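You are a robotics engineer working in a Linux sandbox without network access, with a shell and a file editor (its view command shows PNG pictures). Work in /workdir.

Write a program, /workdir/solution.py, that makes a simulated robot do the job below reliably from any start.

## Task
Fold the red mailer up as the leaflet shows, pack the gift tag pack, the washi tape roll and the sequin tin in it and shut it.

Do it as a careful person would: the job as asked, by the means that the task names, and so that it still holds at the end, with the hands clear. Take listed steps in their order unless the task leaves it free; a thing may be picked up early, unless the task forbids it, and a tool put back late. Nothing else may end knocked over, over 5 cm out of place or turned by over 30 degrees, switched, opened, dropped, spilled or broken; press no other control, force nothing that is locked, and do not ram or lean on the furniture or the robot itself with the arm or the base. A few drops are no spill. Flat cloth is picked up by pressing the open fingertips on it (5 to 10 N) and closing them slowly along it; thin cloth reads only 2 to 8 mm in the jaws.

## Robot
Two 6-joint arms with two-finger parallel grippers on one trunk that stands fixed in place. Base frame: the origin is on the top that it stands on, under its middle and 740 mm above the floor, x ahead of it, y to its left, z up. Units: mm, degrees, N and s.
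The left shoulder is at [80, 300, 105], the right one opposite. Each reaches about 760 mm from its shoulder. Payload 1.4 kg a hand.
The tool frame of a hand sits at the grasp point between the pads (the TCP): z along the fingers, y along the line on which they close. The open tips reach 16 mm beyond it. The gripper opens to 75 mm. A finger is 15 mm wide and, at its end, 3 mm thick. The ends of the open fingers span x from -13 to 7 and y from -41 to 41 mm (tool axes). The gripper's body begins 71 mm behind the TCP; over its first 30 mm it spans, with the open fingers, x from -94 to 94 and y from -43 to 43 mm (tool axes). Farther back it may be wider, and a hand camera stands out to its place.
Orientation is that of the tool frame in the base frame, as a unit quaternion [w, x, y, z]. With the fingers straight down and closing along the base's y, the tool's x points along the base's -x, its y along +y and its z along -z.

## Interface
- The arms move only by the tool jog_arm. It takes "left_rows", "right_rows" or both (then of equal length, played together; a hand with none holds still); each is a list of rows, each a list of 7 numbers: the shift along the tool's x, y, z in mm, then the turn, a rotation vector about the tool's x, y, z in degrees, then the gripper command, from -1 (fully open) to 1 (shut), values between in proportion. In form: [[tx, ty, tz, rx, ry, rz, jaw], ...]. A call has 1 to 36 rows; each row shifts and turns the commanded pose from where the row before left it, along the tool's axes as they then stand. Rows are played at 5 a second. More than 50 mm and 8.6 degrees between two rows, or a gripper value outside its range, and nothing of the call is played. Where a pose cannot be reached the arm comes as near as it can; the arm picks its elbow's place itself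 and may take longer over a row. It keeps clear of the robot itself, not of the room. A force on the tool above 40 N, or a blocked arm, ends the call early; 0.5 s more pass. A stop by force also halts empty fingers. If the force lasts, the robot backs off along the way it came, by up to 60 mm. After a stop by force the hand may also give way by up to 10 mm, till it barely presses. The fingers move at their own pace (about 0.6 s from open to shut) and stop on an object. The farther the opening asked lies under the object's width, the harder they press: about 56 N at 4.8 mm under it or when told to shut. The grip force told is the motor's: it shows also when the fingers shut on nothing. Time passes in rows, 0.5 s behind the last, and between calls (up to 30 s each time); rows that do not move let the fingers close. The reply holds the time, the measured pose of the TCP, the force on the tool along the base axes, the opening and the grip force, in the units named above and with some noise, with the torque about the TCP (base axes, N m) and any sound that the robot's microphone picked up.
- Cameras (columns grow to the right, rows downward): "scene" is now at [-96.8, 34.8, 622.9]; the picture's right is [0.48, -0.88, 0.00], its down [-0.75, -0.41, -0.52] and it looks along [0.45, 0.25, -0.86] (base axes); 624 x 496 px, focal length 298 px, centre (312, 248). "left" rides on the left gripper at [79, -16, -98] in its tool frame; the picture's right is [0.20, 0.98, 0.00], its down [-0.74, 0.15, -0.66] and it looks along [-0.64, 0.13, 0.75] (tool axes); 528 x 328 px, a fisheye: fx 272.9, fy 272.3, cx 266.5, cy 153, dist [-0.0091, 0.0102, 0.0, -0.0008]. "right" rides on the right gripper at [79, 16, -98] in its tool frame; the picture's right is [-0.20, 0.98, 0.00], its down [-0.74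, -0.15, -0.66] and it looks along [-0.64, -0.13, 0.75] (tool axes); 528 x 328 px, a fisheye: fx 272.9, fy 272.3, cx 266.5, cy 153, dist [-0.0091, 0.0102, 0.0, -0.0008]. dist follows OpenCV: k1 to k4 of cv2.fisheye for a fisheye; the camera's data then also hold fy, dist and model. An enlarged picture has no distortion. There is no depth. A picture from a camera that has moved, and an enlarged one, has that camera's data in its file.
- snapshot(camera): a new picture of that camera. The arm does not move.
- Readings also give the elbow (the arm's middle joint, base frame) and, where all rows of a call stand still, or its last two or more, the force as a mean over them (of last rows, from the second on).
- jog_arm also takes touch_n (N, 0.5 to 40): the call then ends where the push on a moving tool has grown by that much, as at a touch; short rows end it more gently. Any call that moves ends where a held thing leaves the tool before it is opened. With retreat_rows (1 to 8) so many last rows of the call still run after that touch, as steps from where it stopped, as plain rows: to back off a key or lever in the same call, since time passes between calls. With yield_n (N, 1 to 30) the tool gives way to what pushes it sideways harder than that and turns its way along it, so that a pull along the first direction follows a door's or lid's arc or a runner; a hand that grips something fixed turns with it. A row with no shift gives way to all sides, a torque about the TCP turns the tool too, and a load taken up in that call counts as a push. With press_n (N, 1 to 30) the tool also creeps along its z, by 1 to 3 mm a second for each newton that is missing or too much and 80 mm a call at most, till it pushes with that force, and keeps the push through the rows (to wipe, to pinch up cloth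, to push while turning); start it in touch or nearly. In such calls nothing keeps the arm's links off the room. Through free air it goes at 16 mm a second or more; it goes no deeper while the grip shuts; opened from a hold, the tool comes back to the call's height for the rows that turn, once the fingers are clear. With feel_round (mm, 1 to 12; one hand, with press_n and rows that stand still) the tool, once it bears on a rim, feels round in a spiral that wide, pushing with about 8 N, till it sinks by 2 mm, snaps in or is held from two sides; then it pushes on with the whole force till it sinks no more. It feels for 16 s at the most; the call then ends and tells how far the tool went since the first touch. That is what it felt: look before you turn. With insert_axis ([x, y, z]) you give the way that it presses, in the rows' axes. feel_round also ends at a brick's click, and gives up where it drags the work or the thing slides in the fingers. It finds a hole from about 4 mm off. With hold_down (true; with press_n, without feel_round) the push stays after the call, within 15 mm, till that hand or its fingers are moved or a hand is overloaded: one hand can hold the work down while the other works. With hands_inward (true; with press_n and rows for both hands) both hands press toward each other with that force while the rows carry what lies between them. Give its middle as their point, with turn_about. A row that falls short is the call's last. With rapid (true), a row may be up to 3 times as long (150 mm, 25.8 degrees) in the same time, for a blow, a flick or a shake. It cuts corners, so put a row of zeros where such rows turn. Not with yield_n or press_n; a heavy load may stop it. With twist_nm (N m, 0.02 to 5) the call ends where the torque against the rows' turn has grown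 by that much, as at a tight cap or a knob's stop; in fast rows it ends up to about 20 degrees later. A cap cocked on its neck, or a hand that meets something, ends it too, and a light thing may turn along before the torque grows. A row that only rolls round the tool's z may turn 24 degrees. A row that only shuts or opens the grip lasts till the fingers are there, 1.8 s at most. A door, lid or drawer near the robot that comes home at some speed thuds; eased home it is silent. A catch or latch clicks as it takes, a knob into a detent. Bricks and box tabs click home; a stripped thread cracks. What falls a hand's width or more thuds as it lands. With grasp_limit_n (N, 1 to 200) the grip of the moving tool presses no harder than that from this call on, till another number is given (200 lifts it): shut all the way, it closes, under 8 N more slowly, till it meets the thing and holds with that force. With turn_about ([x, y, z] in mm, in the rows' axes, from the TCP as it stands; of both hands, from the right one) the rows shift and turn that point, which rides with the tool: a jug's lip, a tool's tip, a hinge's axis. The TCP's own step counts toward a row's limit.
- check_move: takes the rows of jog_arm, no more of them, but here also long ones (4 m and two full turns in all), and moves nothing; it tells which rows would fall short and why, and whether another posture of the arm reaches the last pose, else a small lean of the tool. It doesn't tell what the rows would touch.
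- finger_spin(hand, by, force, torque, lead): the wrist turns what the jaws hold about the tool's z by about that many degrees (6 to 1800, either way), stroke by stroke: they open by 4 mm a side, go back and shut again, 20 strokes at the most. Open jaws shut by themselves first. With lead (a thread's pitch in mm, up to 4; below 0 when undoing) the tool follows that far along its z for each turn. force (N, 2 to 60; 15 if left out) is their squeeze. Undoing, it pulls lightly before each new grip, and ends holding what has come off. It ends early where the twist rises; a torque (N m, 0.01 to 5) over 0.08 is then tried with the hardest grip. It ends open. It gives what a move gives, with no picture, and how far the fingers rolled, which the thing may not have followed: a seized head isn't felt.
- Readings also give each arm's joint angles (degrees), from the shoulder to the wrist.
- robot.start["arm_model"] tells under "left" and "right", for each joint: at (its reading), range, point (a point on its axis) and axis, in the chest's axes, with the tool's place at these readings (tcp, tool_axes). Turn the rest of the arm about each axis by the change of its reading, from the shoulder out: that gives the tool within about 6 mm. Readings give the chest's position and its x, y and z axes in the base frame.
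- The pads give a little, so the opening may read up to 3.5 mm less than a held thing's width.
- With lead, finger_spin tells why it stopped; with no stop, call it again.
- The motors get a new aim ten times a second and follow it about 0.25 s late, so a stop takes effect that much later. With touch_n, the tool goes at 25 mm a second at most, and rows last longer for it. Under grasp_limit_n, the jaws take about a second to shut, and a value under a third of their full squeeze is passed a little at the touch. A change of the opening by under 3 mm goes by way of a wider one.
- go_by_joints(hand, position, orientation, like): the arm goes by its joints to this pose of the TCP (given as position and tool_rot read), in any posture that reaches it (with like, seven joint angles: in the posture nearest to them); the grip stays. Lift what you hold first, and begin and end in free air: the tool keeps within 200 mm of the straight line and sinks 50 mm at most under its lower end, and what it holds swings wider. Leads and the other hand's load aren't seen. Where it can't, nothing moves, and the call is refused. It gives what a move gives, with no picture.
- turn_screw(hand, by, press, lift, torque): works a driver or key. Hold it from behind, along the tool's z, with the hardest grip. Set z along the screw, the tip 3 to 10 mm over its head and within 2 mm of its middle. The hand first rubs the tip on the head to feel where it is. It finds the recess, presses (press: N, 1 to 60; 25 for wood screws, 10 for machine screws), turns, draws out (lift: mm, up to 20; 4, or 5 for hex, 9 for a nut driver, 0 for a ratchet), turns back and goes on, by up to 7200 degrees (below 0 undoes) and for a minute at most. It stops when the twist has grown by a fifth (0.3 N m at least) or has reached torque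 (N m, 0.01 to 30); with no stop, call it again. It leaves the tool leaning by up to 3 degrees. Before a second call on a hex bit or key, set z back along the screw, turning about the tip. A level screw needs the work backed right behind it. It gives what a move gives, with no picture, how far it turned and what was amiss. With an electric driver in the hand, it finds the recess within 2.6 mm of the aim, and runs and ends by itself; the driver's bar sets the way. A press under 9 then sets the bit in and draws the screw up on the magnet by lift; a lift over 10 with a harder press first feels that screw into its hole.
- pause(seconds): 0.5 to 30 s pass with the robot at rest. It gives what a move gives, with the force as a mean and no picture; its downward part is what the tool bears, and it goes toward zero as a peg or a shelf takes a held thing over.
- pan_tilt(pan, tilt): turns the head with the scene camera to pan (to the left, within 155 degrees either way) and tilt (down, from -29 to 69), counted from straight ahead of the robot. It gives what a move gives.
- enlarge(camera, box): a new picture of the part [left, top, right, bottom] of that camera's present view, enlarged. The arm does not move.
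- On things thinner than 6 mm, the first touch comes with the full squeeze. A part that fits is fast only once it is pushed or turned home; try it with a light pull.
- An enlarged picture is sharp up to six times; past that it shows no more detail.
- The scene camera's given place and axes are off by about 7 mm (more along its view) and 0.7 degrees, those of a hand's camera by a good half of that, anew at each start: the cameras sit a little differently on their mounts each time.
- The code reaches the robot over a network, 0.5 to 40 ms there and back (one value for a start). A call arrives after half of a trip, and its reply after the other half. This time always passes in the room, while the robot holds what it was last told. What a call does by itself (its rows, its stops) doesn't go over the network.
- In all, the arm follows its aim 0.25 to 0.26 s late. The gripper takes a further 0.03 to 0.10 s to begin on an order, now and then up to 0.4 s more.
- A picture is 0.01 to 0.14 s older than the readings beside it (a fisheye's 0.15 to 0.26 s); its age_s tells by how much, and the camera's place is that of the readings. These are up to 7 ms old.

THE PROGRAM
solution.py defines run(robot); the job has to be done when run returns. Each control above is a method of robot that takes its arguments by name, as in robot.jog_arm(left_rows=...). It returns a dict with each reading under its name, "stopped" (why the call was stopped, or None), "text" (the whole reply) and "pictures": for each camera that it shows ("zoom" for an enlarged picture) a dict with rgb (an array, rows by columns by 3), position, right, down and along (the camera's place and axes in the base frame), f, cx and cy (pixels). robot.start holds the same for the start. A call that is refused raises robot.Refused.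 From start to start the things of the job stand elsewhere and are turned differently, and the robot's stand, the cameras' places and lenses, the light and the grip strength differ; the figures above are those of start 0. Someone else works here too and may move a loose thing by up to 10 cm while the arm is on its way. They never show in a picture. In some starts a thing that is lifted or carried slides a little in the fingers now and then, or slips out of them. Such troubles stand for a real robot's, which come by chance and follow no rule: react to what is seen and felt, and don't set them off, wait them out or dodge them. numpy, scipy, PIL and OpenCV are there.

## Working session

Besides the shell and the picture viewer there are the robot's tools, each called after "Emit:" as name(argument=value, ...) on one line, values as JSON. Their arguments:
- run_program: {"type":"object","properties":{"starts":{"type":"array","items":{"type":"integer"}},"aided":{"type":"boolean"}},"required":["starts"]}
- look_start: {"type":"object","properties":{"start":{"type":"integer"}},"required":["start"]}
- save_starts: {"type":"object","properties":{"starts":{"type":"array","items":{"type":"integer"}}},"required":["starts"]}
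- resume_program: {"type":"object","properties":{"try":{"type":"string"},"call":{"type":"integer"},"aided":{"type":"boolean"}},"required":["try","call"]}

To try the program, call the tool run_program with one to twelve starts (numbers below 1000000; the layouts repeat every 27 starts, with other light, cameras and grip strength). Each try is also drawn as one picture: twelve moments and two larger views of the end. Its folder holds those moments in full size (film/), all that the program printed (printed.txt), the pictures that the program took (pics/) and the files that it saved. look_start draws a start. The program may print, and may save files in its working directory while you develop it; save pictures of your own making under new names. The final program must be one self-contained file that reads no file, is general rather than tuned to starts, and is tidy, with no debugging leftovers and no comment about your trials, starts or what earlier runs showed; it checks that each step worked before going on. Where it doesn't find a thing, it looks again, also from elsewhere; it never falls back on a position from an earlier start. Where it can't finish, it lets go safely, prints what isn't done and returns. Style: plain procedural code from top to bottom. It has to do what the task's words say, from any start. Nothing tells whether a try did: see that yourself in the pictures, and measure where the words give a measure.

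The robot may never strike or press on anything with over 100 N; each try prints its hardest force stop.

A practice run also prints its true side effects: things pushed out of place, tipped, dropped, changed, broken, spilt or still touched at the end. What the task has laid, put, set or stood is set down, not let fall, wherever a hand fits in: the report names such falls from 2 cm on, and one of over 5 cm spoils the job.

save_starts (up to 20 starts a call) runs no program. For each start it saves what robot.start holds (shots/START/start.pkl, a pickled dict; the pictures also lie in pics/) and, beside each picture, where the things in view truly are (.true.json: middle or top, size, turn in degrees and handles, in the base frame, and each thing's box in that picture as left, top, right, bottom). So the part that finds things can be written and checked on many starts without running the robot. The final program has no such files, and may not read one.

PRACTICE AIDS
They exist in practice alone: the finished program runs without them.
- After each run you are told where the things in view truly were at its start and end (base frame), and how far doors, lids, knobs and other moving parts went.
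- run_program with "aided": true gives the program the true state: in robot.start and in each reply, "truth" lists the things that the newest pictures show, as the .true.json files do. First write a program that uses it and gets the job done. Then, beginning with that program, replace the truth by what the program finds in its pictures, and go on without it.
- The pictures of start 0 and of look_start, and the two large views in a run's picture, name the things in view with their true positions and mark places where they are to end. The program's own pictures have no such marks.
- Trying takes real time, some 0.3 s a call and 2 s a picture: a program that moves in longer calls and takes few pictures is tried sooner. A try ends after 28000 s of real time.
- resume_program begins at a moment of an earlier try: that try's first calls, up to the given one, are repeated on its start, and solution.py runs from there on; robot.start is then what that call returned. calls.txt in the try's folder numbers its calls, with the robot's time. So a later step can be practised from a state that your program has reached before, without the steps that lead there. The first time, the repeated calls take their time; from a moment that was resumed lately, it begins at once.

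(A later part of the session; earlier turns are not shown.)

```bash
cd /workdir; cat my/ops.py
```

```text
def jaw_for(gap):
    return 1 - gap / 37.5


def blend(R0, R1, t):
    return R0 @ Rot.from_rotvec(t * Rot.from_matrix(R0.T @ R1).as_rotvec()).as_matrix()


def home(hand):
    p = np.array([290., SIDE[hand] * 300, 120])
    return pose_at(hand, p, leaning(hand, p, 15))


def axes(box):
    B = turn(UP, box['yaw'])
    return B[:, 0], B[:, 1]


def back_off(hand, by=70):
    P, R = S['cmd'][hand]
    move(hand, [(P - by * R[:, 2], R)])


def reach(hand, p, R, jaw, by=70, tip=TIP):
    swing(hand, *pose_at(hand, p - by * R[:, 2], R, tip=tip), jaw=jaw)


def pad_of(R, facing, gap):
    return TIP - np.sign(R[:, 1] @ facing) * np.array([0, gap / 2, 0])


def hold(hand, p, R, newtons, by=60, aside=0):
    reach(hand, p + 12 * UP, R, 1, by)
    press(hand, p, R, newtons, aside)
    st(hand, 'hold')


def slide(box, goal):
    p = inside(box, 0, 0, 3)
    hand = 'left' if p[1] > -60 else 'right'
    d = np.r_[goal - p[:2], 0]
    d *= min(1.7, 190 / np.linalg.norm(d))
    R = max((leaning(hand, p + d / 2, tilt) for tilt in (0, 8, 15)), key=lambda R: min(3, *(ik(hand, *pose_at(hand, q, R))[1] for q in (p + 50 * UP, p + d + 40 * UP))))
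    reach(hand, p + 20 * UP, R, 1, 30)
    p = land(hand, p, R)
    st(hand, 'touch')
    move(hand, [pose_at(hand, p + d * k, R, -4 * UP + 4 * unit(d)) for k in (0, 0.5, 1)], step=12)
    st(hand, 'slid')
    S['held', hand] = p, R
    unpress(hand, 50)


def land(hand, p, R, tip=TIP):
    p = p * [1, 1, 0]
    move(hand, [pose_at(hand, p + 14 * UP, R, None, tip)])
    settle(hand, tries=1)
    move(hand, [pose_at(hand, p - 6 * UP, R, None, tip)], step=5)
    return p + tip_of(hand, tip)[2] * UP


def arc(p, inward, radius, deg):
    a = np.radians(deg)
    along, across = inward * np.cos(a) - UP * np.sin(a), inward * np.sin(a) + UP * np.cos(a)
    return p + radius * (inward - along), along, across


def flip(hand, box, flap, x, deg):
    _, hinge, d, outline = PANELS[flap]
    edge = on({**box, flap: 0}, flap, x, d[1] * (outline @ d).max(), 0) * [1, 1, 0]
    inward = -turn(UP, box['yaw']) @ d
    tipped = lambda a, R: turn(cross(UP, inward), a) @ R
    anchor_at = edge + 74 * inward + 3 * UP

    def slack(R):
        return min(ik(hand, *pose_at(hand, anchor_at + h * UP, tipped(a, R), None, pad_of(R, -inward, 74)))[1] for a, h in [(-7, 30), (-7, 0), (deg / 2, 40), (deg, 0)])

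    choices = [(turn(inward, aside) @ frame(-UP, s * cross(UP, inward)), abs(aside)) for aside in (0, 6, -6, 12, -12, 18, -18) for s in (1, -1)]
    R = max(choices, key=lambda c: min(slack(c[0]), 4) - c[1] / 100 + slack(c[0]) / 1000)[0]
    say('flip slack', slack(R), R[:, 2])
    pusher, anchor = pad_of(R, inward, 74), pad_of(R, -inward, 74)
    swing(hand, *pose_at(hand, edge - 9 * inward + 35 * UP, tipped(-7, R), None, pusher), jaw=jaw_for(74))
    p = land(hand, edge - 9 * inward, tipped(-7, R), pusher)
    move(hand, [pose_at(hand, p + k * inward, tipped(-7, R), -3 * UP + 1.5 * inward, pusher) for k in (0, 18)], step=5)
    st(hand, 'abut', pusher); expect(0, 'abut')
    p = tip_of(hand, pusher) + 74 * inward + 3 * UP
    at = lambda a, n: pose_at(hand, p, tipped(a, R), -n * UP, anchor)
    move(hand, [at(-4, 6), at(-4, 20)], step=6)
    st(hand, 'anchored', anchor); st(hand, '', pusher)
    r = grip(hand, 1, 4, grasp_limit_n=7)
    st(hand, 'squeezed', anchor); say(r[hand + '_finger_force'])
    for group in np.array_split(np.arange(0, deg + 1, 5), 3):
        move(hand, [at(a, 20) for a in group], step=8)
        st(hand, 'flip', anchor); expect(0, 'flip', **{flap: group[-1] + 4})
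    move(hand, [at(0.45 * deg, 20), at(0.4 * deg, 4)], step=10)
    grip(hand, -1, 2, grasp_limit_n=200)
    move(hand, [pose_at(hand, p + 12 * UP - 4 * inward, tipped(0.4 * deg, R), None, anchor), pose_at(hand, p + 45 * UP, tipped(0.4 * deg, R), None, anchor)], step=12)
    st(hand, 'flipped', anchor); expect(0, 'flipped', **{flap: deg / 2})


def pinch_front(hand, box, x, R):
    angle = np.radians(box['front'])
    edge_y, edge_z = -61.5 - 64 * np.cos(angle), 1.5 + 64 * np.sin(angle)
    depth = min(26, edge_z - 7)
    p = inside(box, x, max(edge_y + 27, -88), edge_z - depth)
    reach(hand, p, R, -1, depth + 25)
    move(hand, [pose_at(hand, p + 12 * UP, R)])
    settle(hand, tries=1)
    move(hand, [pose_at(hand, p, R)], step=10)
    st(hand, 'astride'); expect(0, 'astride')
    grip(hand, 1, 5, grasp_limit_n=16)
    st(hand, 'closing')
    move(hand, [pose_at(hand, inside(box, x, -68, 66 - depth), R)], step=5)
    grip(hand, 1, 3, grasp_limit_n=200)
    st(hand, 'gripped'); expect(0, 'gripped', front=88)


def carry(hand, box, goal):
    ex, ey = axes(box)
    C0, C1 = inside(box, 0, 0, 0), inside(goal, 0, -10, 0)
    spin = (goal['yaw'] - box['yaw'] + 180) % 360 - 180

    def route(P, R):
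        turns = [(t, turn(UP, t * spin)) for t in np.linspace(0, 1, 11)]
        return [(C0 + t * (C1 - C0) + Q @ (P - C0), Q @ R) for t, Q in turns]

    p = inside(box, 0, -80, 50)
    choices = [(turn(ey, aside) @ frame(-UP, s * ex), abs(aside)) for aside in (0, 10, -10, 20, -20) for s in (1, -1)]
    slack = lambda R: min(ik(hand, *pose)[1] for pose in route(*pose_at(hand, p, R)))
    R = max(choices, key=lambda c: min(slack(c[0]), 6) - c[1] / 100 + slack(c[0]) / 1000)[0]
    pinch_front(hand, box, 24 * np.sign(ex @ (BASE[hand] - C0)), R)
    p = tip_of(hand)
    p = p + (-64 - (p - C0) @ ey) * ey + 4 * UP
    move(hand, route(*pose_at(hand, p, R)), step=20)
    settle(hand, tries=1)
    shift(hand, -4 * UP)
    st(hand, 'carried'); expect(0, 'carried', **goal)
    P, R = S['cmd'][hand]
    move(hand, [(P - 18 * turn(UP, spin) @ ey, R)] * 3, jaw=-1)
    back_off(hand, 40)
    st(hand, 'left'); expect(0, 'left', front=44)


def hold_wall(box, hand, goal):
    ex, ey = axes(box)
    m = -SIDE[hand]
    y = -61.5 - 32 * np.cos(np.radians(box['front']))
    p = on(box, 'floor', 35 * m, y, 22)
    R = tool(hand, p, lean(-m * ex, 32), ey)
    reach(hand, p, R, -1, 70)
    move(hand, [pose_at(hand, p, R)], step=15)
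    settle(hand, tries=1)
    st(hand, 'astride'); expect(0, 'astride')
    R = turn(ex, 7) @ R
    move(hand, [pose_at(hand, p + (-64 - y) * 0.6 * ey + 4 * UP, R)] * 2, jaw=0)
    grip(hand, 1, 2)
    z = tip_of(hand)[2]
    p, R = on(goal, 'floor', 35 * m, -64.5, z), turn(UP, goal['yaw'] - box['yaw']) @ R
    move(hand, [pose_at(hand, p + 6 * UP, R)], step=15)
    settle(hand, tries=1)
    move(hand, [pose_at(hand, p, R), pose_at(hand, p, R, -14 * UP)], step=10)
    S['held', hand] = p, R
    st(hand, 'held'); expect(0, 'held', front=83, **goal)


def fold_ear(box, hand, wall):
    ex, ey = axes(box)
    m, d = -SIDE[hand], PANELS[wall][2][1]
    ear = (wall + ' ear', m)
    spot = lambda a, r, off=0: on({**box, ear: a}, ear, m * (95 + r), d * 88, -off)
    R = frame(lean(-m * ex, 56), -ey) if d > 0 else tool(hand, spot(0, 40), lean(-m * ex, 54), ey)
    swung = lambda a: turn(UP, -m * (d > 0) * np.clip((a - 30) / 2.2, 0, 42)) @ R
    start = box.get(ear, 0)
    reach(hand, spot(start, 46, 16), R, 1, 60)
    move(hand, [pose_at(hand, spot(start, 46, 16), R)])
    settle(hand, tries=1)
    st(hand, 'by'); expect(0, 'by')
    for group in [(20, 45), (70, 95), (120, 148)]:
        move(hand, [pose_at(hand, spot(a, 42), swung(a), 3 * unit(spot(a, 42, -1) - spot(a, 42))) for a in group], step=8)
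        st(hand, 'ear'); expect(0, 'ear', **{wall[0] + 'e_' + 'pm'[m < 0]: group[-1]})
    note(S['robot'].pause(seconds=5)); st(hand, '5s')
    move(hand, [pose_at(hand, spot(a, r), swung(a)) for a, r in [(130, 46), (95, 50), (60, 60)]], step=15)
    back_off(hand, 50)
    st(hand, 'free'); expect(0, 'free', **{wall[0] + 'e_' + 'pm'[m < 0]: 88})


def square_back(box, hand):
    ex, ey = axes(box)
    m = -SIDE[hand]
    R = frame(lean(-m * ex, 60), -ey)
    at = lambda x, y, z, F=None: pose_at(hand, on(box, 'floor', m * x, y, z), R, F)
    swing(hand, *at(135, 105, 55), jaw=1)
    move(hand, [at(80, 105, 36)], step=15)
    st(hand, 'behind'); expect(0, 'behind')
    move(hand, [at(80, 68, 40, -2 * ey), at(80, 66, 40, -5 * ey)], step=8)
    note(S['robot'].pause(seconds=5)); st(hand, 'square'); expect(0, 'square', back=90)
    move(hand, [at(80, 66, 40), at(85, 88, 40), at(150, 88, 50)], step=8)
    st(hand, 'free'); expect(0, 'free', back=85)


def roll_side(box, worker):
    holder, m = OTHER[worker], -SIDE[worker]
    ex, ey = axes(box)
    held, square = S['held', holder]
    leant = lambda a, b=0: turn(ex, b) @ frame(lean(-m * ex, a), -ey)
    pivot, Q = on(box, 'floor', -98 * m, 0, 0), turn(ey, -9 * m)
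    reach(worker, on(box, 'floor', 250 * m, 0, 14), leant(56), 1, 30)
    move(holder, [pose_at(holder, held, square), pose_at(holder, pivot + Q @ (held - pivot) + 3 * UP, Q @ square)], step=8)
    move(worker, [pose_at(worker, on(box, 'floor', 250 * m, 0, 14), leant(56))])
    settle(worker, tries=1)
    st(worker, 'tilted')
    move(worker, [pose_at(worker, on(box, 'floor', 208 * m, 0, 14), leant(56))], step=10)
    st(worker, 'under'); expect(0, 'under', outer_p=15)
    held, square = held + 3 * ey, turn(ex, -8) @ square
    move(holder, [pose_at(holder, held, square), pose_at(holder, held, square, -14 * UP)], step=8)
    S['held', holder] = held, square
    st(worker, 'flat'); expect(0, 'flat', front=90)

    def at(o, t, i, tilt, front, n, tip=TIP, r=208):
        shape = {**box, ('outer', m): o, ('top', m): t, ('inner', m): i}
        return pose_at(worker, on(shape, ('inner', m), r * m, -5, 0), leant(tilt, front), n * fold(shape)['inner', m][0][:, 2], tip)

    for shapes in [[(20, 3, 5, 56, 0, 1), (40, 5, 10, 52, 0, 1)], [(62, 8, 12, 45, 5, 2), (82, 12, 18, 35, 12, 2)], [(85, 25, 30, 20, 20, 3), (85, 40, 45, 5, 25, 4)]]:
        move(worker, [at(*s) for s in shapes], step=8)
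        o, t, i = shapes[-1][:3]
        st(worker, 'roll'); expect(0, 'roll', outer_p=o, top_p=t, inner_p=i)
    pad = lambda gap: pad_of(leant(0, 25), m * ex, gap)
    for gap in (20, 40, 58):
        move(worker, [at(85, 40, 45, 0, 25, 4, pad(gap))] * 2, jaw=jaw_for(gap))
    st(worker, 'open', pad(58)); expect(0, 'open')
    for z, gap in [(55, 58), (40, 50), (30, 40)]:
        move(worker, [pose_at(worker, on(box, 'floor', 104 * m, -5, z), leant(0, 25), -3 * UP, pad(-gap))], step=5, jaw=jaw_for(gap))
        st(worker, 'comb', pad(gap)); expect(0, 'comb')
    R = leant(0, 25)
    move(worker, [pose_at(worker, on(box, 'floor', 92 * m, -5, 36), R)], step=6)
    for attempt in range(3):
        grip(worker, 1, 3, grasp_limit_n=200); st(worker, 'squeeze')
        grip(worker, 1, 4, grasp_limit_n=6)
        heard = move(worker, [pose_at(worker, on(box, 'floor', 95 * m, -5, 8), R)], step=3).get('heard')
        st(worker, 'drag'); say(heard)
        if DRY or heard: break
    expect(0, 'pinch', outer_p=90, top_p=90, inner_p=90)
    grip(worker, jaw_for(36), grasp_limit_n=200); back_off(worker, 90)
    st(worker, 'done')


def let_go(hand):
    p, R = S.pop(('held', hand))
    move(hand, [pose_at(hand, tip_of(hand), R)], step=15)
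    grip(hand, jaw_for(40))
    p = p * [1, 1, 0] + 105 * UP
    move(hand, [pose_at(hand, p + [0, 40 * SIDE[hand], 0], R), pose_at(hand, p + [-20, 170 * SIDE[hand], 0], R)])
    swing(hand, *home(hand))


def raise_back(box, worker):
    holder, m = OTHER[worker], SIDE[worker]
    ex, ey = axes(box)
    h = on(box, 'floor', -10 * m, -15, 3)
    hold(holder, h, tool(holder, h, lean(ey, 43), ey), 18, 80, 4 * ey)
    expect(0, 'hold')
    box = look('holding')
    crease = on(box, 'floor', 15 * m, 61.5, 0)
    spot = lambda r, a: crease + r * (ey * np.cos(np.radians(a)) + UP * np.sin(np.radians(a)))
    R = tool(worker, spot(260, 5), lean(-ey, 55), UP)
    leant = lambda tilt: frame(lean(-ey, tilt), R[:, 0])
    at = lambda p, tilt, F=None, tip=TIP: pose_at(worker, p, leant(tilt), F, tip)
    pad = pad_of(R, UP, 40)
    swing(worker, *at(spot(258, 0) + 40 * UP, 58, None, pad), jaw=jaw_for(40))
    level = 7
    move(worker, [at(spot(258, 0) + (level + 2) * UP, 60, None, pad)])
    settle(worker, tries=1)
    move(worker, [at(spot(222, 0) + level * UP, 62, None, pad)], step=8)
    st(worker, 'under', pad); expect(0, 'under', lid=8)
    tuck = lambda b, l, t: at(on({**box, 'back': b, 'lid': l, 'tuck': t}, 'tuck', 15 * m, 280), 90 - b - l - t)
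    move(worker, [tuck(4, 8, 14)], step=12)
    grip(worker, 1, 3)
    st(worker, 'pinched'); expect(0, 'pinched', back=5, lid=15, tuck=6)
    for b, l, t in [(25, 12, 0), (50, 10, -5), (75, 8, -22)]:
        move(worker, [tuck(b - 14, l, t), tuck(b - 7, l, t), tuck(b, l, t)], step=20)
        st(worker, 'arc'); expect(0, 'arc', back=b, lid=l, tuck=t)
    move(worker, [tuck(b, 10, t) for b, t in ((60, -12), (48, -5), (35, 0))], step=20)
    grip(worker, jaw_for(30), 2); back_off(worker, 45)
    st(worker, 'off'); expect(0, 'off', back=38, lid=8, tuck=0)
    move(worker, [at(spot(270, 25), 55), at(spot(220, 8), 60), at(spot(130, 8), 60), at(spot(50, 18), 60)], step=25, jaw=1)
    st(worker, 'low'); expect(0, 'low', back=38, lid=8)
    for a, t, n in [(40, 64, 4), (65, 64, 5), (90, 60, 5), (115, 55, 6), (135, 48, 7), (147, 42, 9)]:
        move(worker, [at(spot(48, a), t, n * arc(crease, -ey, 1, a)[2])], step=8)
        st(worker, 'over'); expect(0, 'over', back=a, lid=5)
    note(S['robot'].pause(seconds=10)); st(worker, '10s')
    move(worker, [at(spot(r, a), t) for r, a, t in [(52, 115, 52), (55, 85, 58), (75, 55, 60), (140, 30, 55)]], step=15)
    st(worker, 'free'); expect(0, 'free', back=80)


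def inside(box, x, y, z):
    return on(box, 'floor', x, y, z)


def pick(hand, centre, yaw, tilt):
    p = np.r_[centre[:2], 9.]
    out = unit((p - BASE[hand]) * [1, 1, 0])
    ways = [turn(UP, a) @ out for a in range(-90, 91, 15)] if yaw is None else [turn(UP, yaw + a)[:, 0] for a in (0, 180)]

    def merit(R):
        P = pose_at(hand, p, R)[0]
        camera = P + R @ [79, 0, -98] - BASE[hand]
        return min(ik(hand, P, R)[1], ik(hand, P + 60 * UP, R)[1], (np.hypot(*camera[:2]) - 85) / 2, 15) + 2 * R[:, 2] @ out

    R = max((frame(lean(d, t), -d) for d in ways for t in (tilt, tilt - 10)), key=merit)
    reach(hand, p, R, -1, 85)
    note(S['robot'].pause(seconds=0.5)); keep('hover', hand, snap(hand))
    move(hand, [pose_at(hand, p + 22 * UP, R)])
    settle(hand, tries=1)
    move(hand, [pose_at(hand, p - 4 * UP, R)], step=7)
    say('down', tip_of(hand), force(hand))
    move(hand, [pose_at(hand, np.r_[p[:2], tip_of(hand)[2] + 3], R)])
    r = grip(hand, 1, 5, grasp_limit_n=20)
    say('gripped', tip_of(hand), r[hand + '_width'], r[hand + '_finger_force'])
    move(hand, [pose_at(hand, p + 32 * UP, R)], step=15)
    return S['last'][hand + '_width']


def placing(box, hand, x, y, z, tilt):
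    ey = axes(box)[1]
    return pose_at(hand, inside(box, -SIDE[hand] * x, y, z), frame(lean(ey, tilt), -ey))


def place(box, hand, x, y, tilt, width):
    at = lambda x, y, z, more=0: placing(box, hand, x, y, z, tilt + more)
    over = min(y, 0) - 25
    swing(hand, *at(190, over, 42))
    expect(0, 'beside')
    move(hand, [at(175, over, 95), at(x, over, 95)])
    expect(0, 'above')
    move(hand, [at(x, y - 5, 75, 4)])
    settle(hand, tries=1)
    expect(0, 'above')
    move(hand, [at(x, y, 28)], step=15)
    settle(hand, tries=1); st(hand, 'low')
    move(hand, [at(x, y, 3)], step=6)
    st(hand, 'down')
    grip(hand, jaw_for(width + 10), grasp_limit_n=200)
    expect(0, 'open')
    move(hand, [at(x, y, 30), at(x, y - 3, 52)], step=10)


def nudge(box, hand, y, tilt):
    at = lambda x, z: placing(box, hand, x, y, z, tilt)
    move(hand, [at(-20, 50)], step=10, jaw=1)
    settle(hand, tries=1)
    move(hand, [at(-20, 15)], step=8)
    st(hand, 'before'); expect(0, 'before')
    move(hand, [at(19, 15)], step=6)
    settle(hand, tries=1)
    st(hand, 'nudged'); expect(0, 'nudged')
    move(hand, [at(8, 16), at(8, 52)], step=10)


def withdraw(box, hand):
    P, R = S['cmd'][hand]
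    ex, ey = axes(box)
    P = P + 25 * UP - 8 * ey
    out = P + 25 * UP - (20 + max(0, (P - inside(box, 0, 0, 0)) @ ey)) * ey
    move(hand, [(P, R), (out, R), (out - SIDE[hand] * 190 * ex, R)])


def hold_box(box, hand, goal):
    ex, ey = axes(box)
    m = -SIDE[hand]
    p = inside(box, 45 * m, -63, 42)
    R = tool(hand, p, lean(-m * ex, 32), ey)
    swing(hand, *pose_at(hand, inside(box, 220 * m, -85, 105), R), jaw=jaw_for(50))
    move(hand, [pose_at(hand, inside(box, 80 * m, -68, 100), R)])
    move(hand, [pose_at(hand, p, R)], step=15)
    settle(hand, tries=1)
    grip(hand, 1)
    p, R = inside(goal, 45 * m, -63, 42), turn(UP, goal['yaw'] - box['yaw']) @ R
    move(hand, [pose_at(hand, p + 2 * UP, R)], step=15)
    settle(hand, tries=1)
    move(hand, [pose_at(hand, p, R, -8 * UP)] * 2, step=10)
    S['held', hand] = p, R
    st(hand, 'held'); expect(0, 'held', **goal)


def fold_wing(box, hand, gap=20):
    ex, ey = axes(box)
    m = -SIDE[hand]
    wing = 'wing', m
    R = frame(lean(-m * ex, 76), -UP)
    spot = lambda a, r, off=0: on({**box, wing: a, 'lid': 6 * np.cos(np.radians(a)) * (off < 5)}, wing, m * (87 + r), 174, -off)
    pad = pad_of(R, ey, 56)
    start = box.get(wing, 0)
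    steep = frame(lean(0.15 * ey - m * ex, 64), -UP)
    swing(hand, *pose_at(hand, spot(start, 36, 20) + 55 * m * ex, steep, None, pad), jaw=jaw_for(56))
    move(hand, [pose_at(hand, spot(start, 36, 20), blend(steep, R, 0.7), None, pad)])
    settle(hand, tries=1)
    st(hand, 'by', pad); expect(0, 'by')
    for group in [(5, 25), (45, 65), (80, 95)]:
        move(hand, [pose_at(hand, spot(a, 38, 2), R, 2.5 * unit(spot(a, 40, -1) - spot(a, 40)), pad) for a in group], step=7)
        st(hand, 'wing', pad); expect(0, 'wing', **{'wing_' + 'pm'[m < 0]: group[-1]})
    move(hand, [pose_at(hand, inside(box, m * x, 14, 118), R, -4 * m * ex, pad) for x in (70, 42)], step=7)
    st(hand, 'over', pad); expect(0, 'over', **{'wing_' + 'pm'[m < 0]: 130})
    move(hand, [pose_at(hand, inside(box, m * 42, 54, 118), R)], step=6, jaw=jaw_for(30))
    r = grip(hand, jaw_for(gap))
    st(hand, 'squeezed'); say(r[hand + '_width'], r[hand + '_finger_force']); expect(0, 'squeezed', **{'wing_' + 'pm'[m < 0]: 162})
    note(S['robot'].pause(seconds=3)); st(hand, '3s')
    move(hand, [pose_at(hand, inside(box, m * 45, 38, 118), R)], step=6, jaw=jaw_for(66))
    st(hand, 'opened')
    move(hand, [pose_at(hand, inside(box, m * 150, 38, 125), R)], step=12)
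    st(hand, 'free'); expect(0, 'free', **{'wing_' + 'pm'[m < 0]: 92})


def fold_tuck(box, hand):
    m = -SIDE[hand]
    ex, ey = axes(box)
    p = on(box, 'tuck', 55 * m, 278)
    R = frame(lean(-m * ex, 66), -UP)

    def at(lid, tuck, F=None):
        shape = {**box, 'lid': lid, 'tuck': tuck}
        return pose_at(hand, on(shape, 'tuck', 55 * m, 278), turn(ex, box['back'] + lid + tuck - 90) @ R, F)

    reach(hand, p, R, jaw_for(60), 60)
    move(hand, [pose_at(hand, p, R)], step=15)
    settle(hand, tries=1)
    grip(hand, 1)
    st(hand, 'pinched'); expect(0, 'pinched')
    for group in [[(-4, 15), (-8, 30), (-12, 50)], [(-16, 70), (-20, 90), (-22, 104)]]:
        move(hand, [at(*a) for a in group], step=10)
        st(hand, 'tuck'); expect(0, 'tuck', lid=group[-1][0], tuck=group[-1][1])
    note(S['robot'].pause(seconds=5)); st(hand, '5s')
    move(hand, [at(-12, 80), at(0, 52)], step=12)
    grip(hand, jaw_for(40)); back_off(hand, 60)
    st(hand, 'free'); expect(0, 'free', lid=0, tuck=50)


def pointing(way, azimuth, tilt, roll):
    d = turn(UP, azimuth) @ way
    return frame(lean(d, tilt), turn(lean(d, tilt), roll) @ -d)


def shut(box, pusher):
    presser, s = OTHER[pusher], SIDE[pusher]
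    ex, ey = axes(box)
    shape = lambda lid, tuck=0: {**box, 'lid': lid, 'tuck': tuck}
    A, B, C = pointing(ey, 120 * s, 45, 30 * s), pointing(ey, -30 * s, 60, 60 * s), pointing(ey, -60 * s, 32, 20 * s)
    on_lid = lambda lid, n, off=0, r=55: pose_at(presser, on(shape(lid), 'lid', 0, 126.5 + r, -off), A, n * fold(shape(lid))['lid'][0][:, 2])
    on_tuck = lambda lid, tuck, r, n, t=1, off=0: pose_at(pusher, on(shape(lid, tuck), 'tuck', 0, 245.7 + r, -off), blend(C, B, t), n * fold(shape(lid, tuck))['tuck'][0][:, 2])
    L, T = box['lid'], box['tuck']
    P, R = on_tuck(L, T, 38, 0, 0, 3)
    swing(pusher, P + 30 * UP, R, jaw=1)
    move(pusher, [(P + 14 * UP, R)])
    settle(pusher, tries=1)
    st(pusher, 'over'); expect(0, 'over')
    for group in [[(L, T, 0), (L + 6, T + 10, 0), (15, 66, 0.1)], [(26, 66, 0.3), (37, 65, 0.5), (48, 65, 0.7)]]:
        move(pusher, [on_tuck(lid, tuck, 38, 2, t) for lid, tuck, t in group], step=6)
        st(pusher, 'lower'); expect(0, 'lower', lid=group[-1][0], tuck=group[-1][1])
    snap(); box = tb()
    reach(presser, on(shape(48), 'lid', 60 * s, 182, -24), A, 1, 10)
    move(presser, [on_lid(48, 0, 16)])
    settle(presser, tries=1)
    move(presser, [on_lid(48, 0, 3), on_lid(48, 3, 2)], step=8)
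    st(presser, 'on lid'); expect(0, 'on lid')
    for group in [(72, 80), (88, 96), (104, 112)]:
        move(pusher, [on_tuck(48, t, 40, (t - 50) / 12) for t in group], step=6)
        st(pusher, 'fold'); expect(0, 'fold', tuck=group[-1])
    snap()
    for lid, tuck, r in [(58, 112, 40), (66, 110, 32), (73, 106, 22)]:
        both(*[[p] for p in (on_lid(lid, 6), on_tuck(lid, tuck, r, 4))[::SIDE[presser]]], step=4)
        st(pusher, 'enter'); expect(0, 'enter', lid=lid, tuck=tuck)
    move(pusher, [on_tuck(73, 106, 18, 0, 1, 14)], step=8); shift(pusher, 20 * UP - 15 * ey - 70 * s * ex)
    st(presser, 'in'); snap()
    move(presser, [on_lid(82, 8), on_lid(92, 12)], step=5)
    st(presser, 'shut'); expect(0, 'shut', lid=90, tuck=90)
    note(S['robot'].pause(seconds=10)); st(presser, '10s')
    move(presser, [on_lid(90, 0), on_lid(90, 0, 50)], step=10)
    st(presser, 'off')
    play({h: joint_path(h, *home(h)) for h in BASE})
    note(S['robot'].pause(seconds=10)); snap(); st(presser, 'end')
```

```bash
cd /workdir; cat my/vis.py; cat my/main1.py; cat my/dbg.py
```

```text
MOUNT = {'left': (np.array([78.55, -16.3, -97.7]), rotation([-34.38, -27.93, 74.68])),
         'right': (np.array([78.55, 16.3, -97.7]), rotation([-29.52, -36.23, 96.78]))}
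VIEWPOINTS = [(230, -40, 80, -50, 0, -90), (190, 10, 90, -80, 50, -120), (200, 160, 110, -90, 60, -120), (220, 150, 100, -110, 60, -110),
              (230, 210, 130, -80, 30, 30), (220, 80, 90, -20, 40, 120), (190, 40, 70, -60, 0, 110)]


def outline_table():
    polygons = [outline[:, :2].astype('f4') for *_, outline in PANELS.values()]
    rows, fences = [], np.zeros((len(polygons), 8, 3))
    for i, V in enumerate(polygons):
        for j, (a, b) in enumerate(zip(V, np.roll(V, -1, 0))):
            length = np.linalg.norm(b - a)
            n = np.array([(b - a)[1], (a - b)[0]]) / length
            n *= np.sign(n @ (a - V.mean(0)))
            fences[i, j] = *n, -n @ a
            for t in np.arange(4, length - 3, 5):
                p = a + (b - a) * t / length
                cut = all(cv2.pointPolygonTest(W, tuple(map(float, p + n)), False) < 0 for W in polygons)
                rows.append([i, *p, 1.5, *n, 0, cut])
    rows = np.array(rows)
    return rows[:, 0].astype(int), rows[:, 1:4], rows[:, 4:7], rows[:, 7] > 0, fences


OWNER, RIM, OUTWARD, CUT, FENCES = outline_table()


def mounted(hand, P, R, error):
    return P + R @ (MOUNT[hand][0] + error[12:15]), R @ rotation(error[15:]) @ MOUNT[hand][1]


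def shifted(picture, error):
    R = np.column_stack([picture[k] for k in ('right', 'down', 'along')])
    return picture['position'] + R @ error[:3], R @ rotation(error[3:])


def project(view, points, pose=None):
    t, R = pose or view['pose']
    d = (np.atleast_2d(points) - t) @ R
    if 'dist' in view:
        r = np.hypot(d[:, 0], d[:, 1]) + 1e-9
        angle = np.arctan2(r, d[:, 2])
        scale = angle * np.polyval([*view['dist'][::-1], 1], angle ** 2) / r
    else:
        scale = 1 / np.maximum(d[:, 2], 30)
    return d[:, :2] * scale[:, None] * [view['f'], view.get('fy', view['f'])] + [view['cx'], view['cy']]


def arm_cover(view, hands):
    cover = np.zeros(view['rgb'].shape[:2], 'u1')
    for hand in hands:
        P, R = measured(hand)
        base, shoulder, elbow, wrist, W, _ = chain(hand, ik(hand, P, R)[0])[2]
        half = S['last'][hand + '_width'] / 2
        limbs = [(base, shoulder, 52), (shoulder, elbow, 55), (elbow, elbow + 70 * unit(elbow - shoulder), 66), (elbow + 45 * unit(elbow - shoulder), wrist, 54), (wrist, W, 58), (W, W + 80 * R[:, 2], 48)]
        limbs += [(P + R @ a, P + R @ b, r) for a, b, r in [([-65, 0, -82], [-20, 0, -82], 55), ([-20, 0, -118], MOUNT[hand][0], 14), (MOUNT[hand][0], MOUNT[hand][0], 32)]]
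        limbs += [(P + R @ [x, s * (half + 14), -62], P + R @ [0, s * half, 10], 16) for s in (1, -1) for x in (-85, -60, -35, -5)]
        for a, b, radius in limbs:
            points = np.linspace(a, b, 10)
            for (u, v), depth in zip(project(view, points), np.linalg.norm(points - view['pose'][0], axis=1)):
                cv2.circle(cover, (int(np.clip(u, -9999, 9999)), int(np.clip(v, -9999, 9999))), int(1.1 * radius * view['f'] / depth), 1, -1)
    return cover > 0


def prepare(picture, camera):
    view = dict(picture)
    rgb = view['rgb'].astype('f4')
    view['redness'] = (rgb[..., 0] - np.maximum(rgb[..., 1], rgb[..., 2])) / (rgb[..., 0] + rgb[..., 1] + 10)
    if camera in BASE:
        view['q'] = sagged(camera, ik(camera, *reading(camera))[0])
        view['pose'] = mounted(camera, *measured(camera), S['error'][camera])
        hidden = (cv2.blur(rgb[..., 0], (3, 3)) < 85) | arm_cover(view, [OTHER[camera]])
    else:
        view['pose'] = shifted(picture, S['error']['scene'])
        hidden = arm_cover(view, BASE)
    red = cv2.blur(view['redness'], (3, 3)) > 0.27
    view['hidden'] = hidden & ~red
    view['vote'] = np.where(red, 1, np.where(hidden, 0, -1)).astype('f4')
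    return view


def snap(camera):
    return prepare(S['robot'].snapshot(camera=camera)['pictures'][camera], camera)


def head(pan, tilt):
    note(S['robot'].pan_tilt(pan=float(pan), tilt=float(tilt)))
    S['scene'] = snap('scene')
    return S['scene']


def close_up(points, margin):
    H, W = S['scene']['rgb'].shape[:2]
    uv = project(S['scene'], points)
    half = min(max(np.ptp(uv[:, 0]) / 2 + margin, (np.ptp(uv[:, 1]) / 2 + margin) * W / H), W / 2 - 1) * np.array([1, H / W])
    middle = np.clip((uv.min(0) + uv.max(0)) / 2, half, [W, H] - half)
    reply = S['robot'].enlarge(camera='scene', box=[int(v) for v in (*(middle - half), *(middle + half))])
    return prepare(reply['pictures']['zoom'], 'scene')


def frames(box):
    return [np.array(part) for part in zip(*fold(box).values())]


def rim_points(box, local=RIM, owner=OWNER):
    R, t = frames(box)
    return np.einsum('nij,nj->ni', R[owner], local) + t[owner]


def first_hit(box, eye, points):
    R, t = frames(box)
    origin = np.einsum('pj,pji->pi', eye - t, R)
    rays = (points - eye) @ R
    k = (1.5 - origin[:, None, 2]) / (rays[..., 2] + 1e-9)
    hit = origin[:, None, :] + k[..., None] * rays
    hit[..., 2] = 1
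    return np.where((hit @ FENCES.transpose(0, 2, 1) <= 0).all(2) & (k > 0), k, np.inf)


def visible_rim(view, box):
    R, t = frames(box)
    eye = view['pose'][0]
    sight = eye - rim_points(box)
    distance = np.linalg.norm(sight, axis=1)
    sight = np.einsum('nj,nji->ni', sight / distance[:, None], R[OWNER])
    local = RIM + 1.5 * np.sign(sight[:, 2:]) * UP
    P, beyond, ahead = (rim_points(box, local + d) for d in (0, OUTWARD, np.cross(UP, OUTWARD)))
    uv = project(view, P)
    along = project(view, ahead) - uv
    normal = along[:, ::-1] * [1, -1] / (np.linalg.norm(along, axis=1)[:, None] + 1e-9)
    normal *= np.sign(((project(view, beyond) - uv) * normal).sum(1))[:, None]
    aside = normal @ view['pose'][1][:, :2].T
    hits = first_hit(box, eye, P)
    hits[OWNER, np.arange(len(P))] = np.inf
    in_front = (hits.min(0) - 1) * distance > -1
    clear = np.isinf(first_hit(box, eye, P + 3 * aside).min(0)) & np.isinf(first_hit(box, eye, P + 8 * aside).min(0))
    cut_shows = CUT & ((sight * OUTWARD).sum(1) > 0.45) & (box.get('back', 0) > 45)
    framed = (uv > 4).all(1) & (uv < np.array(view['rgb'].shape[1::-1]) - 5).all(1)
    keep = in_front & framed & (clear | cut_shows) & (abs(sight[:, 2]) > 0.08)
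    return local[keep], OWNER[keep], uv[keep], normal[keep]


def edge_profile(view, uv, normal, reach):
    steps = np.arange(-reach - 2, reach + 2.1, 0.5)
    along = normal[:, ::-1] * [1, -1]
    sample = lambda image, q: map_coordinates(image, [q[..., 1], q[..., 0]], order=1, cval=np.nan, output='f4')
    q = uv[:, None] + steps[:, None] * normal[:, None]
    redness = sum(sample(view['redness'], q + d * along[:, None]) for d in (-2, 0, 2)) / 3
    hidden = sample(view['hidden'].astype('f4'), q + 1.5 * normal[:, None])[:, 4:-4] != 0
    drop = np.nan_to_num(np.minimum(redness[:, 1:-7], 0.6) - redness[:, 7:-1]) * (redness[:, :-8] > 0.28)
    return steps[4:-4], np.where(hidden, 0, np.maximum(drop, 0)), hidden


def match_edges(view, box, reach):
    local, owner, uv, normal = visible_rim(view, box)
    steps, drop, hidden = edge_profile(view, uv, normal, reach)
    best = np.argmax(np.minimum(drop, 0.3) + 0.2 * drop - 0.003 * abs(steps), 1)
    found = drop[np.arange(len(best)), best] > 0.14
    weight = drop ** 3 * (abs(steps - steps[best, None]) <= 2) + 1e-12
    offset = weight @ steps / weight.sum(1)
    return dict(local=local[found], owner=owner[found], at=(uv + offset[:, None] * normal)[found], normal=normal[found],
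                offset=offset[found], expected=(~hidden[:, len(steps) // 2]).sum())


def edge_errors(view, match, box, pose=None):
    return ((project(view, rim_points(box, match['local'], match['owner']), pose) - match['at']) * match['normal']).sum(1)


def locate_blank(view):
    cell, corner = 6, np.array([-260, -760])
    X, Y = np.meshgrid(np.arange(180) * cell + corner[0], np.arange(254) * cell + corner[1])
    uv = project(view, np.stack([X, Y, 0 * X + 3], -1).reshape(-1, 3)).reshape(*X.shape, 2).astype('f4')
    votes = cv2.remap(view['vote'], uv, None, cv2.INTER_LINEAR)
    results = []
    for yaw in range(0, 360, 4):
        shape = np.zeros((109, 109), 'u1')
        for *_, outline in PANELS.values():
            cv2.fillConvexPoly(shape, np.round(16 * ((outline @ turn(UP, yaw).T)[:, :2] / cell + 54)).astype('i4'), 1, shift=4)
        pattern = 1.5 * shape - 0.5 * cv2.dilate(shape, np.ones((7, 7)))
        _, score, _, (i, j) = cv2.minMaxLoc(cv2.matchTemplate(votes, pattern.astype('f4'), cv2.TM_CCORR))
        results.append((score / shape.sum(), corner[0] + (i + 54) * cell, corner[1] + (j + 54) * cell, yaw))
    score, x, y, yaw = max(results)
    return score, dict(x=float(x), y=float(y), yaw=float(yaw))


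def fit_edges(views, box, spread, prior=None, reaches=(10, 6, 4, 3)):
    keys = list(spread)
    prior, scale = np.array([(prior or box).get(k, 0.) for k in keys]), np.array(list(spread.values()), float)
    for reach in reaches:
        matches = [match_edges(view, box, reach) for view in views]

        def errors(values):
            trial = {**box, **dict(zip(keys, values))}
            return np.concatenate([edge_errors(v, m, trial) for v, m in zip(views, matches)] + [1.5 * (values - prior) / scale])

        box = {**box, **dict(zip(keys, least_squares(errors, [box.get(k, 0.) for k in keys], loss='soft_l1', f_scale=reach / 6, ftol=1e-3).x))}
    matches = [match_edges(view, box, 3) for view in views]
    return box, sum((abs(m['offset']) < 1.5).sum() for m in matches) / max(20, sum(m['expected'] for m in matches))


def fit_camera(view, box):
    t, R = view['pose']
    moved = lambda x: (t + x[:3], rotation(x[3:]) @ R)
    x = np.zeros(6)
    for reach in (36, 24, 14, 8, 4, 3):
        match = match_edges({**view, 'pose': moved(x)}, box, reach)
        errors = lambda x: np.r_[edge_errors(view, match, box, moved(x)), x[:3] / (8 if reach > 20 else 40), x[3:] / 6]
        x = least_squares(errors, x, loss='cauchy', f_scale=max(0.7, reach / 6), ftol=1e-3).x
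    good = abs(edge_errors(view, match, box, moved(x))) < 1.2
    return {k: match[k][good] for k in ('local', 'owner', 'at', 'normal')} if good.sum() > max(30, 0.55 * match['expected']) else None


FINGER_ENDS = np.array([[5, -39, 15.5], [5, 39, 15.5]])


def finger_ends(hand, views):
    image = np.percentile([view['rgb'][..., 0] for view in views], 60, axis=0).astype('f4')
    ends = []
    for u, v in project(views[0], FINGER_ENDS, MOUNT[hand]).astype(int) - [35, 32]:
        patch = cv2.resize(image[v:v + 80, u:u + 70], None, fx=4, fy=4, interpolation=cv2.INTER_CUBIC)
        dark = patch < (np.percentile(patch, 5) + np.median(patch[:60])) / 2
        _, labels, stats, _ = cv2.connectedComponentsWithStats(dark.astype('u1'))
        rows, columns = np.nonzero(labels == 1 + np.argmax(stats[1:, 4]))
        ends.append([u + columns[rows < rows.min() + 10].mean() / 4 - 0.4, v + rows.min() / 4 - 0.5])
    return np.array(ends)


def solve_errors(box, scene, pictures):
    scene_match = fit_camera(scene, box)
    matches = {hand: [(view, m) for view in views for m in [fit_camera(view, box)] if m] for hand, views in pictures.items()}
    if scene_match is None or min(map(len, matches.values())) < 4:
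        return None
    ends = {hand: finger_ends(hand, views) for hand, views in pictures.items()}
    split = lambda x: ({**box, 'x': x[0], 'y': x[1], 'yaw': x[2]}, dict(scene=x[3:9], left=x[9:27], right=x[27:]))
    weighed = lambda e: e / np.sqrt(len(e) / 20)

    def errors(x):
        trial, error = split(x)
        parts = [2 * weighed(edge_errors(scene, scene_match, trial, shifted(scene, error['scene']))), error['scene'] / [7, 7, 12, 0.7, 0.7, 0.7]]
        for hand in BASE:
            e = error[hand]
            parts += [weighed(edge_errors(view, m, trial, mounted(hand, *corrected(hand, view['q'], e), e))) for view, m in matches[hand]]
            parts += [(e - USUAL_ERROR) / ERROR_SPREAD, 1.5 * (project(pictures[hand][0], FINGER_ENDS, mounted(hand, np.zeros(3), np.eye(3), e)) - ends[hand]).ravel()]
        return np.concatenate(parts)

    result = least_squares(errors, np.r_[box['x'], box['y'], box['yaw'], np.zeros(6), USUAL_ERROR, USUAL_ERROR], loss='soft_l1', f_scale=2, ftol=1e-4)
    say('calibrated', [len(m) for m in matches.values()], round(result.cost))
    return split(result.x)


BENCH = dict(x=275, y=0, yaw=270)


def go_home(*hands):
    play({h: joint_path(h, *home(h)) for h in hands or BASE})


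def find_blank():
    score, box = locate_blank(snap('scene'))
    box, quality = fit_edges([close_up(rim_points(box), 12)], box, dict(x=20, y=20, yaw=10), reaches=(16, 10, 6, 3))
    say('blank', show(box), '%.2f %.2f' % (score, quality), 'true', ts())
    return box


def calibrate(box):
    scene = close_up(rim_points(box), 12)
    pictures = {hand: [] for hand in BASE}
    for hand, m in SIDE.items():
        for x, y, z, azimuth, tilt, roll in VIEWPOINTS:
            swing(hand, *pose_at(hand, [x, m * y, z], pointing(np.array([1., 0, 0]), m * azimuth, tilt, m * roll)), jaw=-1)
            note(S['robot'].pause(seconds=0.5))
            pictures[hand].append(snap(hand)); keep('cal', hand, pictures[hand][-1])
        go_home(hand)
    keep('cal', 'scene', scene)
    box, S['error'] = solve_errors(box, scene, pictures)
    for hand in BASE:
        sync(hand)
    set_gauge(box); say(S['error'])
    return box


def look(tag):
    keep(tag, 'scene', close_up(rim_points(tb()), 25))
    mark(tag); say('LOOK', tag, ts())
    return tb()


def make_side(worker):
    holder = OTHER[worker]
    hold_wall(look('bench'), holder, BENCH)
    fold_ear(look('held'), worker, 'front')
    fold_ear(look('ear'), worker, 'back')
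    square_back(look('ears'), worker)
    roll_side(look('squared'), worker); go_home(worker)
    let_go(holder)


def job():
    head(15, 62)
    go_home()
    for k in range(4):
        box = find_blank(); goal = np.array([np.clip(box['x'] + 10, 215, 255), 10])
        if np.hypot(box['x'] - goal[0], box['y'] - goal[1]) < 40: break
        slide(box, goal); go_home()
    box = S['box'] = calibrate(box); mark('calibrated')
    W = 'right' if box['yaw'] <= 90 else 'left'; m = SIDE[W]
    for k in range(3):
        try:
            flip(OTHER[W], box, 'front', -30 * m, 55)
        except Setback:
            grip(OTHER[W], -1, grasp_limit_n=200); shift(OTHER[W], 50 * UP)
        go_home(); box = look('flipped')
        if box['front'] > 18: break
    else: raise Setback('flip')
    carry(W, box, dict(x=270, y=95 * m, yaw=90 + 90 * m)); go_home(W)
    box = look('sideways')
    for k in range(3):
        try:
            flip(OTHER[W], box, 'tuck', -25 * m, 40)
        except Setback:
            grip(OTHER[W], -1, grasp_limit_n=200); shift(OTHER[W], 50 * UP)
        go_home(); box = look('flipped')
        if box['tuck'] > 11: break
    else: raise Setback('flip')
    raise_back(box, OTHER[W])
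    go_home(OTHER[W]); unpress(W, 15); back_off(W, 80); go_home(W)
    carry(W, look('back'), dict(x=285, y=55 * m, yaw=90 + 138 * m))
    carry(W, look('turning'), dict(x=280, y=0, yaw=270)); go_home(W)
    make_side('right')
    make_side('left')
    look('erected')
    keep('items', 'scene', head(65, 58)); head(15, 62)
    for n, x, y, tilt in [('gift tag pack', 20, -4, 30), ('washi tape roll', -14, 25, 42), ('sequin tin', -30, -27, 18)]:
        k = KNOWN[n]
        w = pick('left', mine(k['centre']), k['yaw'] if 'pack' in n else None, min(tilt, 32))
        box = look('picked')
        place(box, 'left', x, y, tilt, w + 2)
        if 'pack' in n: nudge(box, 'left', y, tilt)
        withdraw(box, 'left'); look('placed')
        say(n, turn(UP, -tb()['yaw']) @ (mine(KNOWN[n]['centre']) - inside(tb(), 0, 0, 0)), KNOWN[n].get('tilt'))
    go_home(); look('packed')


def run(robot):
    begin(robot)
    try:
        job()
    except Setback as e:
        print('SETBACK', e); look('setback')
    finally:
        dump()
import copy, pickle
np.set_printoptions(precision=1, suppress=True, linewidth=200)
STATE=None; DRY=False
KNOWN = {}; LOG = []; VIEWS = []; LINES = []
NAMES = {'front wall': 'front', 'back wall': 'back', 'lid': 'lid', 'tuck flap': 'tuck'}
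for _s, _n in ((1, 'right '), (-1, 'left ')):
    for _a, _b in (('front ear', 'front ear'), ('back ear', 'back ear'), ('lid wing', 'wing'), ('outer wall', 'outer'), ('wall top', 'top'), ('inner wall', 'inner')):
        NAMES[_n + _a] = (_b, _s)
def learn(r):
    for t in r.get('truth') or []: KNOWN[t['name']] = t
def mine(p):
    a, b, d = S.get('gauge', (np.zeros(3), np.zeros(3), 0))
    return b + turn(UP, d) @ (np.array(p, float) - a)
def set_gauge(box):
    if 'red mailer' not in KNOWN: return
    m = KNOWN['red mailer']
    S['gauge'] = np.r_[m['centre'][:2], 0], np.array([box['x'], box['y'], 0]), ((box['yaw'] - m['yaw'] + 180) % 360 - 180) * 0.6
def tb():
    if 'red mailer' not in KNOWN: return S['box']
    m = KNOWN['red mailer']; c = mine(m['centre'])
    box = dict(x=c[0], y=c[1], yaw=(m['yaw'] + S.get('gauge', [0] * 3)[2] + 30) % 360 - 30)
    for n, k in NAMES.items():
        if 'red mailer ' + n in KNOWN: box[k] = KNOWN['red mailer ' + n]['now'] * (1 if isinstance(k, str) else 1)
    return box
def short(k): return k[0].upper() if isinstance(k, str) else ''.join(w[0] for w in k[0].split()) + '+-'[k[1] < 0]
def show(b): return f"({b['x']:.0f},{b['y']:.0f},{b['yaw']:.0f}) " + ' '.join(f'{short(k)}{v:.0f}' for k, v in b.items() if k in PANELS and abs(v) > 2.5 and (isinstance(k, str) or k[0] == 'wing' or not 65 < b.get(('inner', k[1]), 0)))
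def ts():
    m = KNOWN.get('red mailer')
    return show(tb()) + (f" tilt{m['tilt']:.0f}" if m and m['tilt'] > 1 else '')
def say(*a): LINES.append(' '.join(map(str, a)))
def state(): return copy.deepcopy({k: v for k, v in S.items() if k not in ('robot', 'last', 'scene', 'strict')})
def mark(tag):
    if LOG and tag: LOG[-1].setdefault('tags', []).append(tag); LOG[-1]['S'] = state(); LOG[-1]['known'] = dict(KNOWN)
def st(hand, tag='', tip=TIP):
    b = tb(); B = turn(UP, b['yaw'])
    i = lambda v: ','.join('%.0f' % a for a in v)
    mark(tag)
    say(tag, hand[0], i(B.T @ (tip_of(hand, tip) - [b['x'], b['y'], 0])), 'F', i(B.T @ force(hand)), 'w%.0f' % S['last'][hand + '_width'], ts())
class Spy:
    def __init__(s, robot): s.robot = robot; s.start = robot.start; s.Refused = robot.Refused
    def __getattr__(s, name):
        def call(**k):
            r = getattr(s.robot, name)(**k); learn(r)
            if 'left_position' in r: LOG.append(dict(clock=r.get('clock', 0), known=dict(KNOWN), r={k: v for k, v in r.items() if k not in ('pictures', 'text', 'truth')}))
            if r.get('stopped') or [k for k in r if 'reach' in k]: say('STOP', r.get('stopped'), [r[k] for k in r if 'reach' in k])
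            if r.get('heard'): say('HEARD', r['heard'])
            return r
        return call
def keep(tag, camera, view, **more):
    if not DRY: VIEWS.append(dict(tag=tag, camera=camera, picture={k: v for k, v in view.items() if k not in ('redness', 'hidden', 'vote', 'pose', 'q')}, last={k: v for k, v in S['last'].items() if k not in ('pictures', 'text', 'truth')},
                 error=dict(S['error']), truth=tb() if KNOWN else None, tilt=KNOWN.get('red mailer', {}).get('tilt'), items={n: (mine(k['centre']), k.get('yaw')) for n, k in KNOWN.items() if 'mailer' not in n}, **more))
def dump():
    pickle.dump(LOG, open('log.pkl', 'wb')); pickle.dump(VIEWS, open('views.pkl', 'wb')); open('lines.txt', 'w').write('\n'.join(LINES) + '\n')
def expect(*a, **k): pass
_begin = begin
def begin(robot):
    _begin(Spy(robot))
    if STATE: S.update(STATE[0]); KNOWN.update(STATE[1])
    learn(robot.start)
    if STATE: S['scene'] = snap('scene')
```

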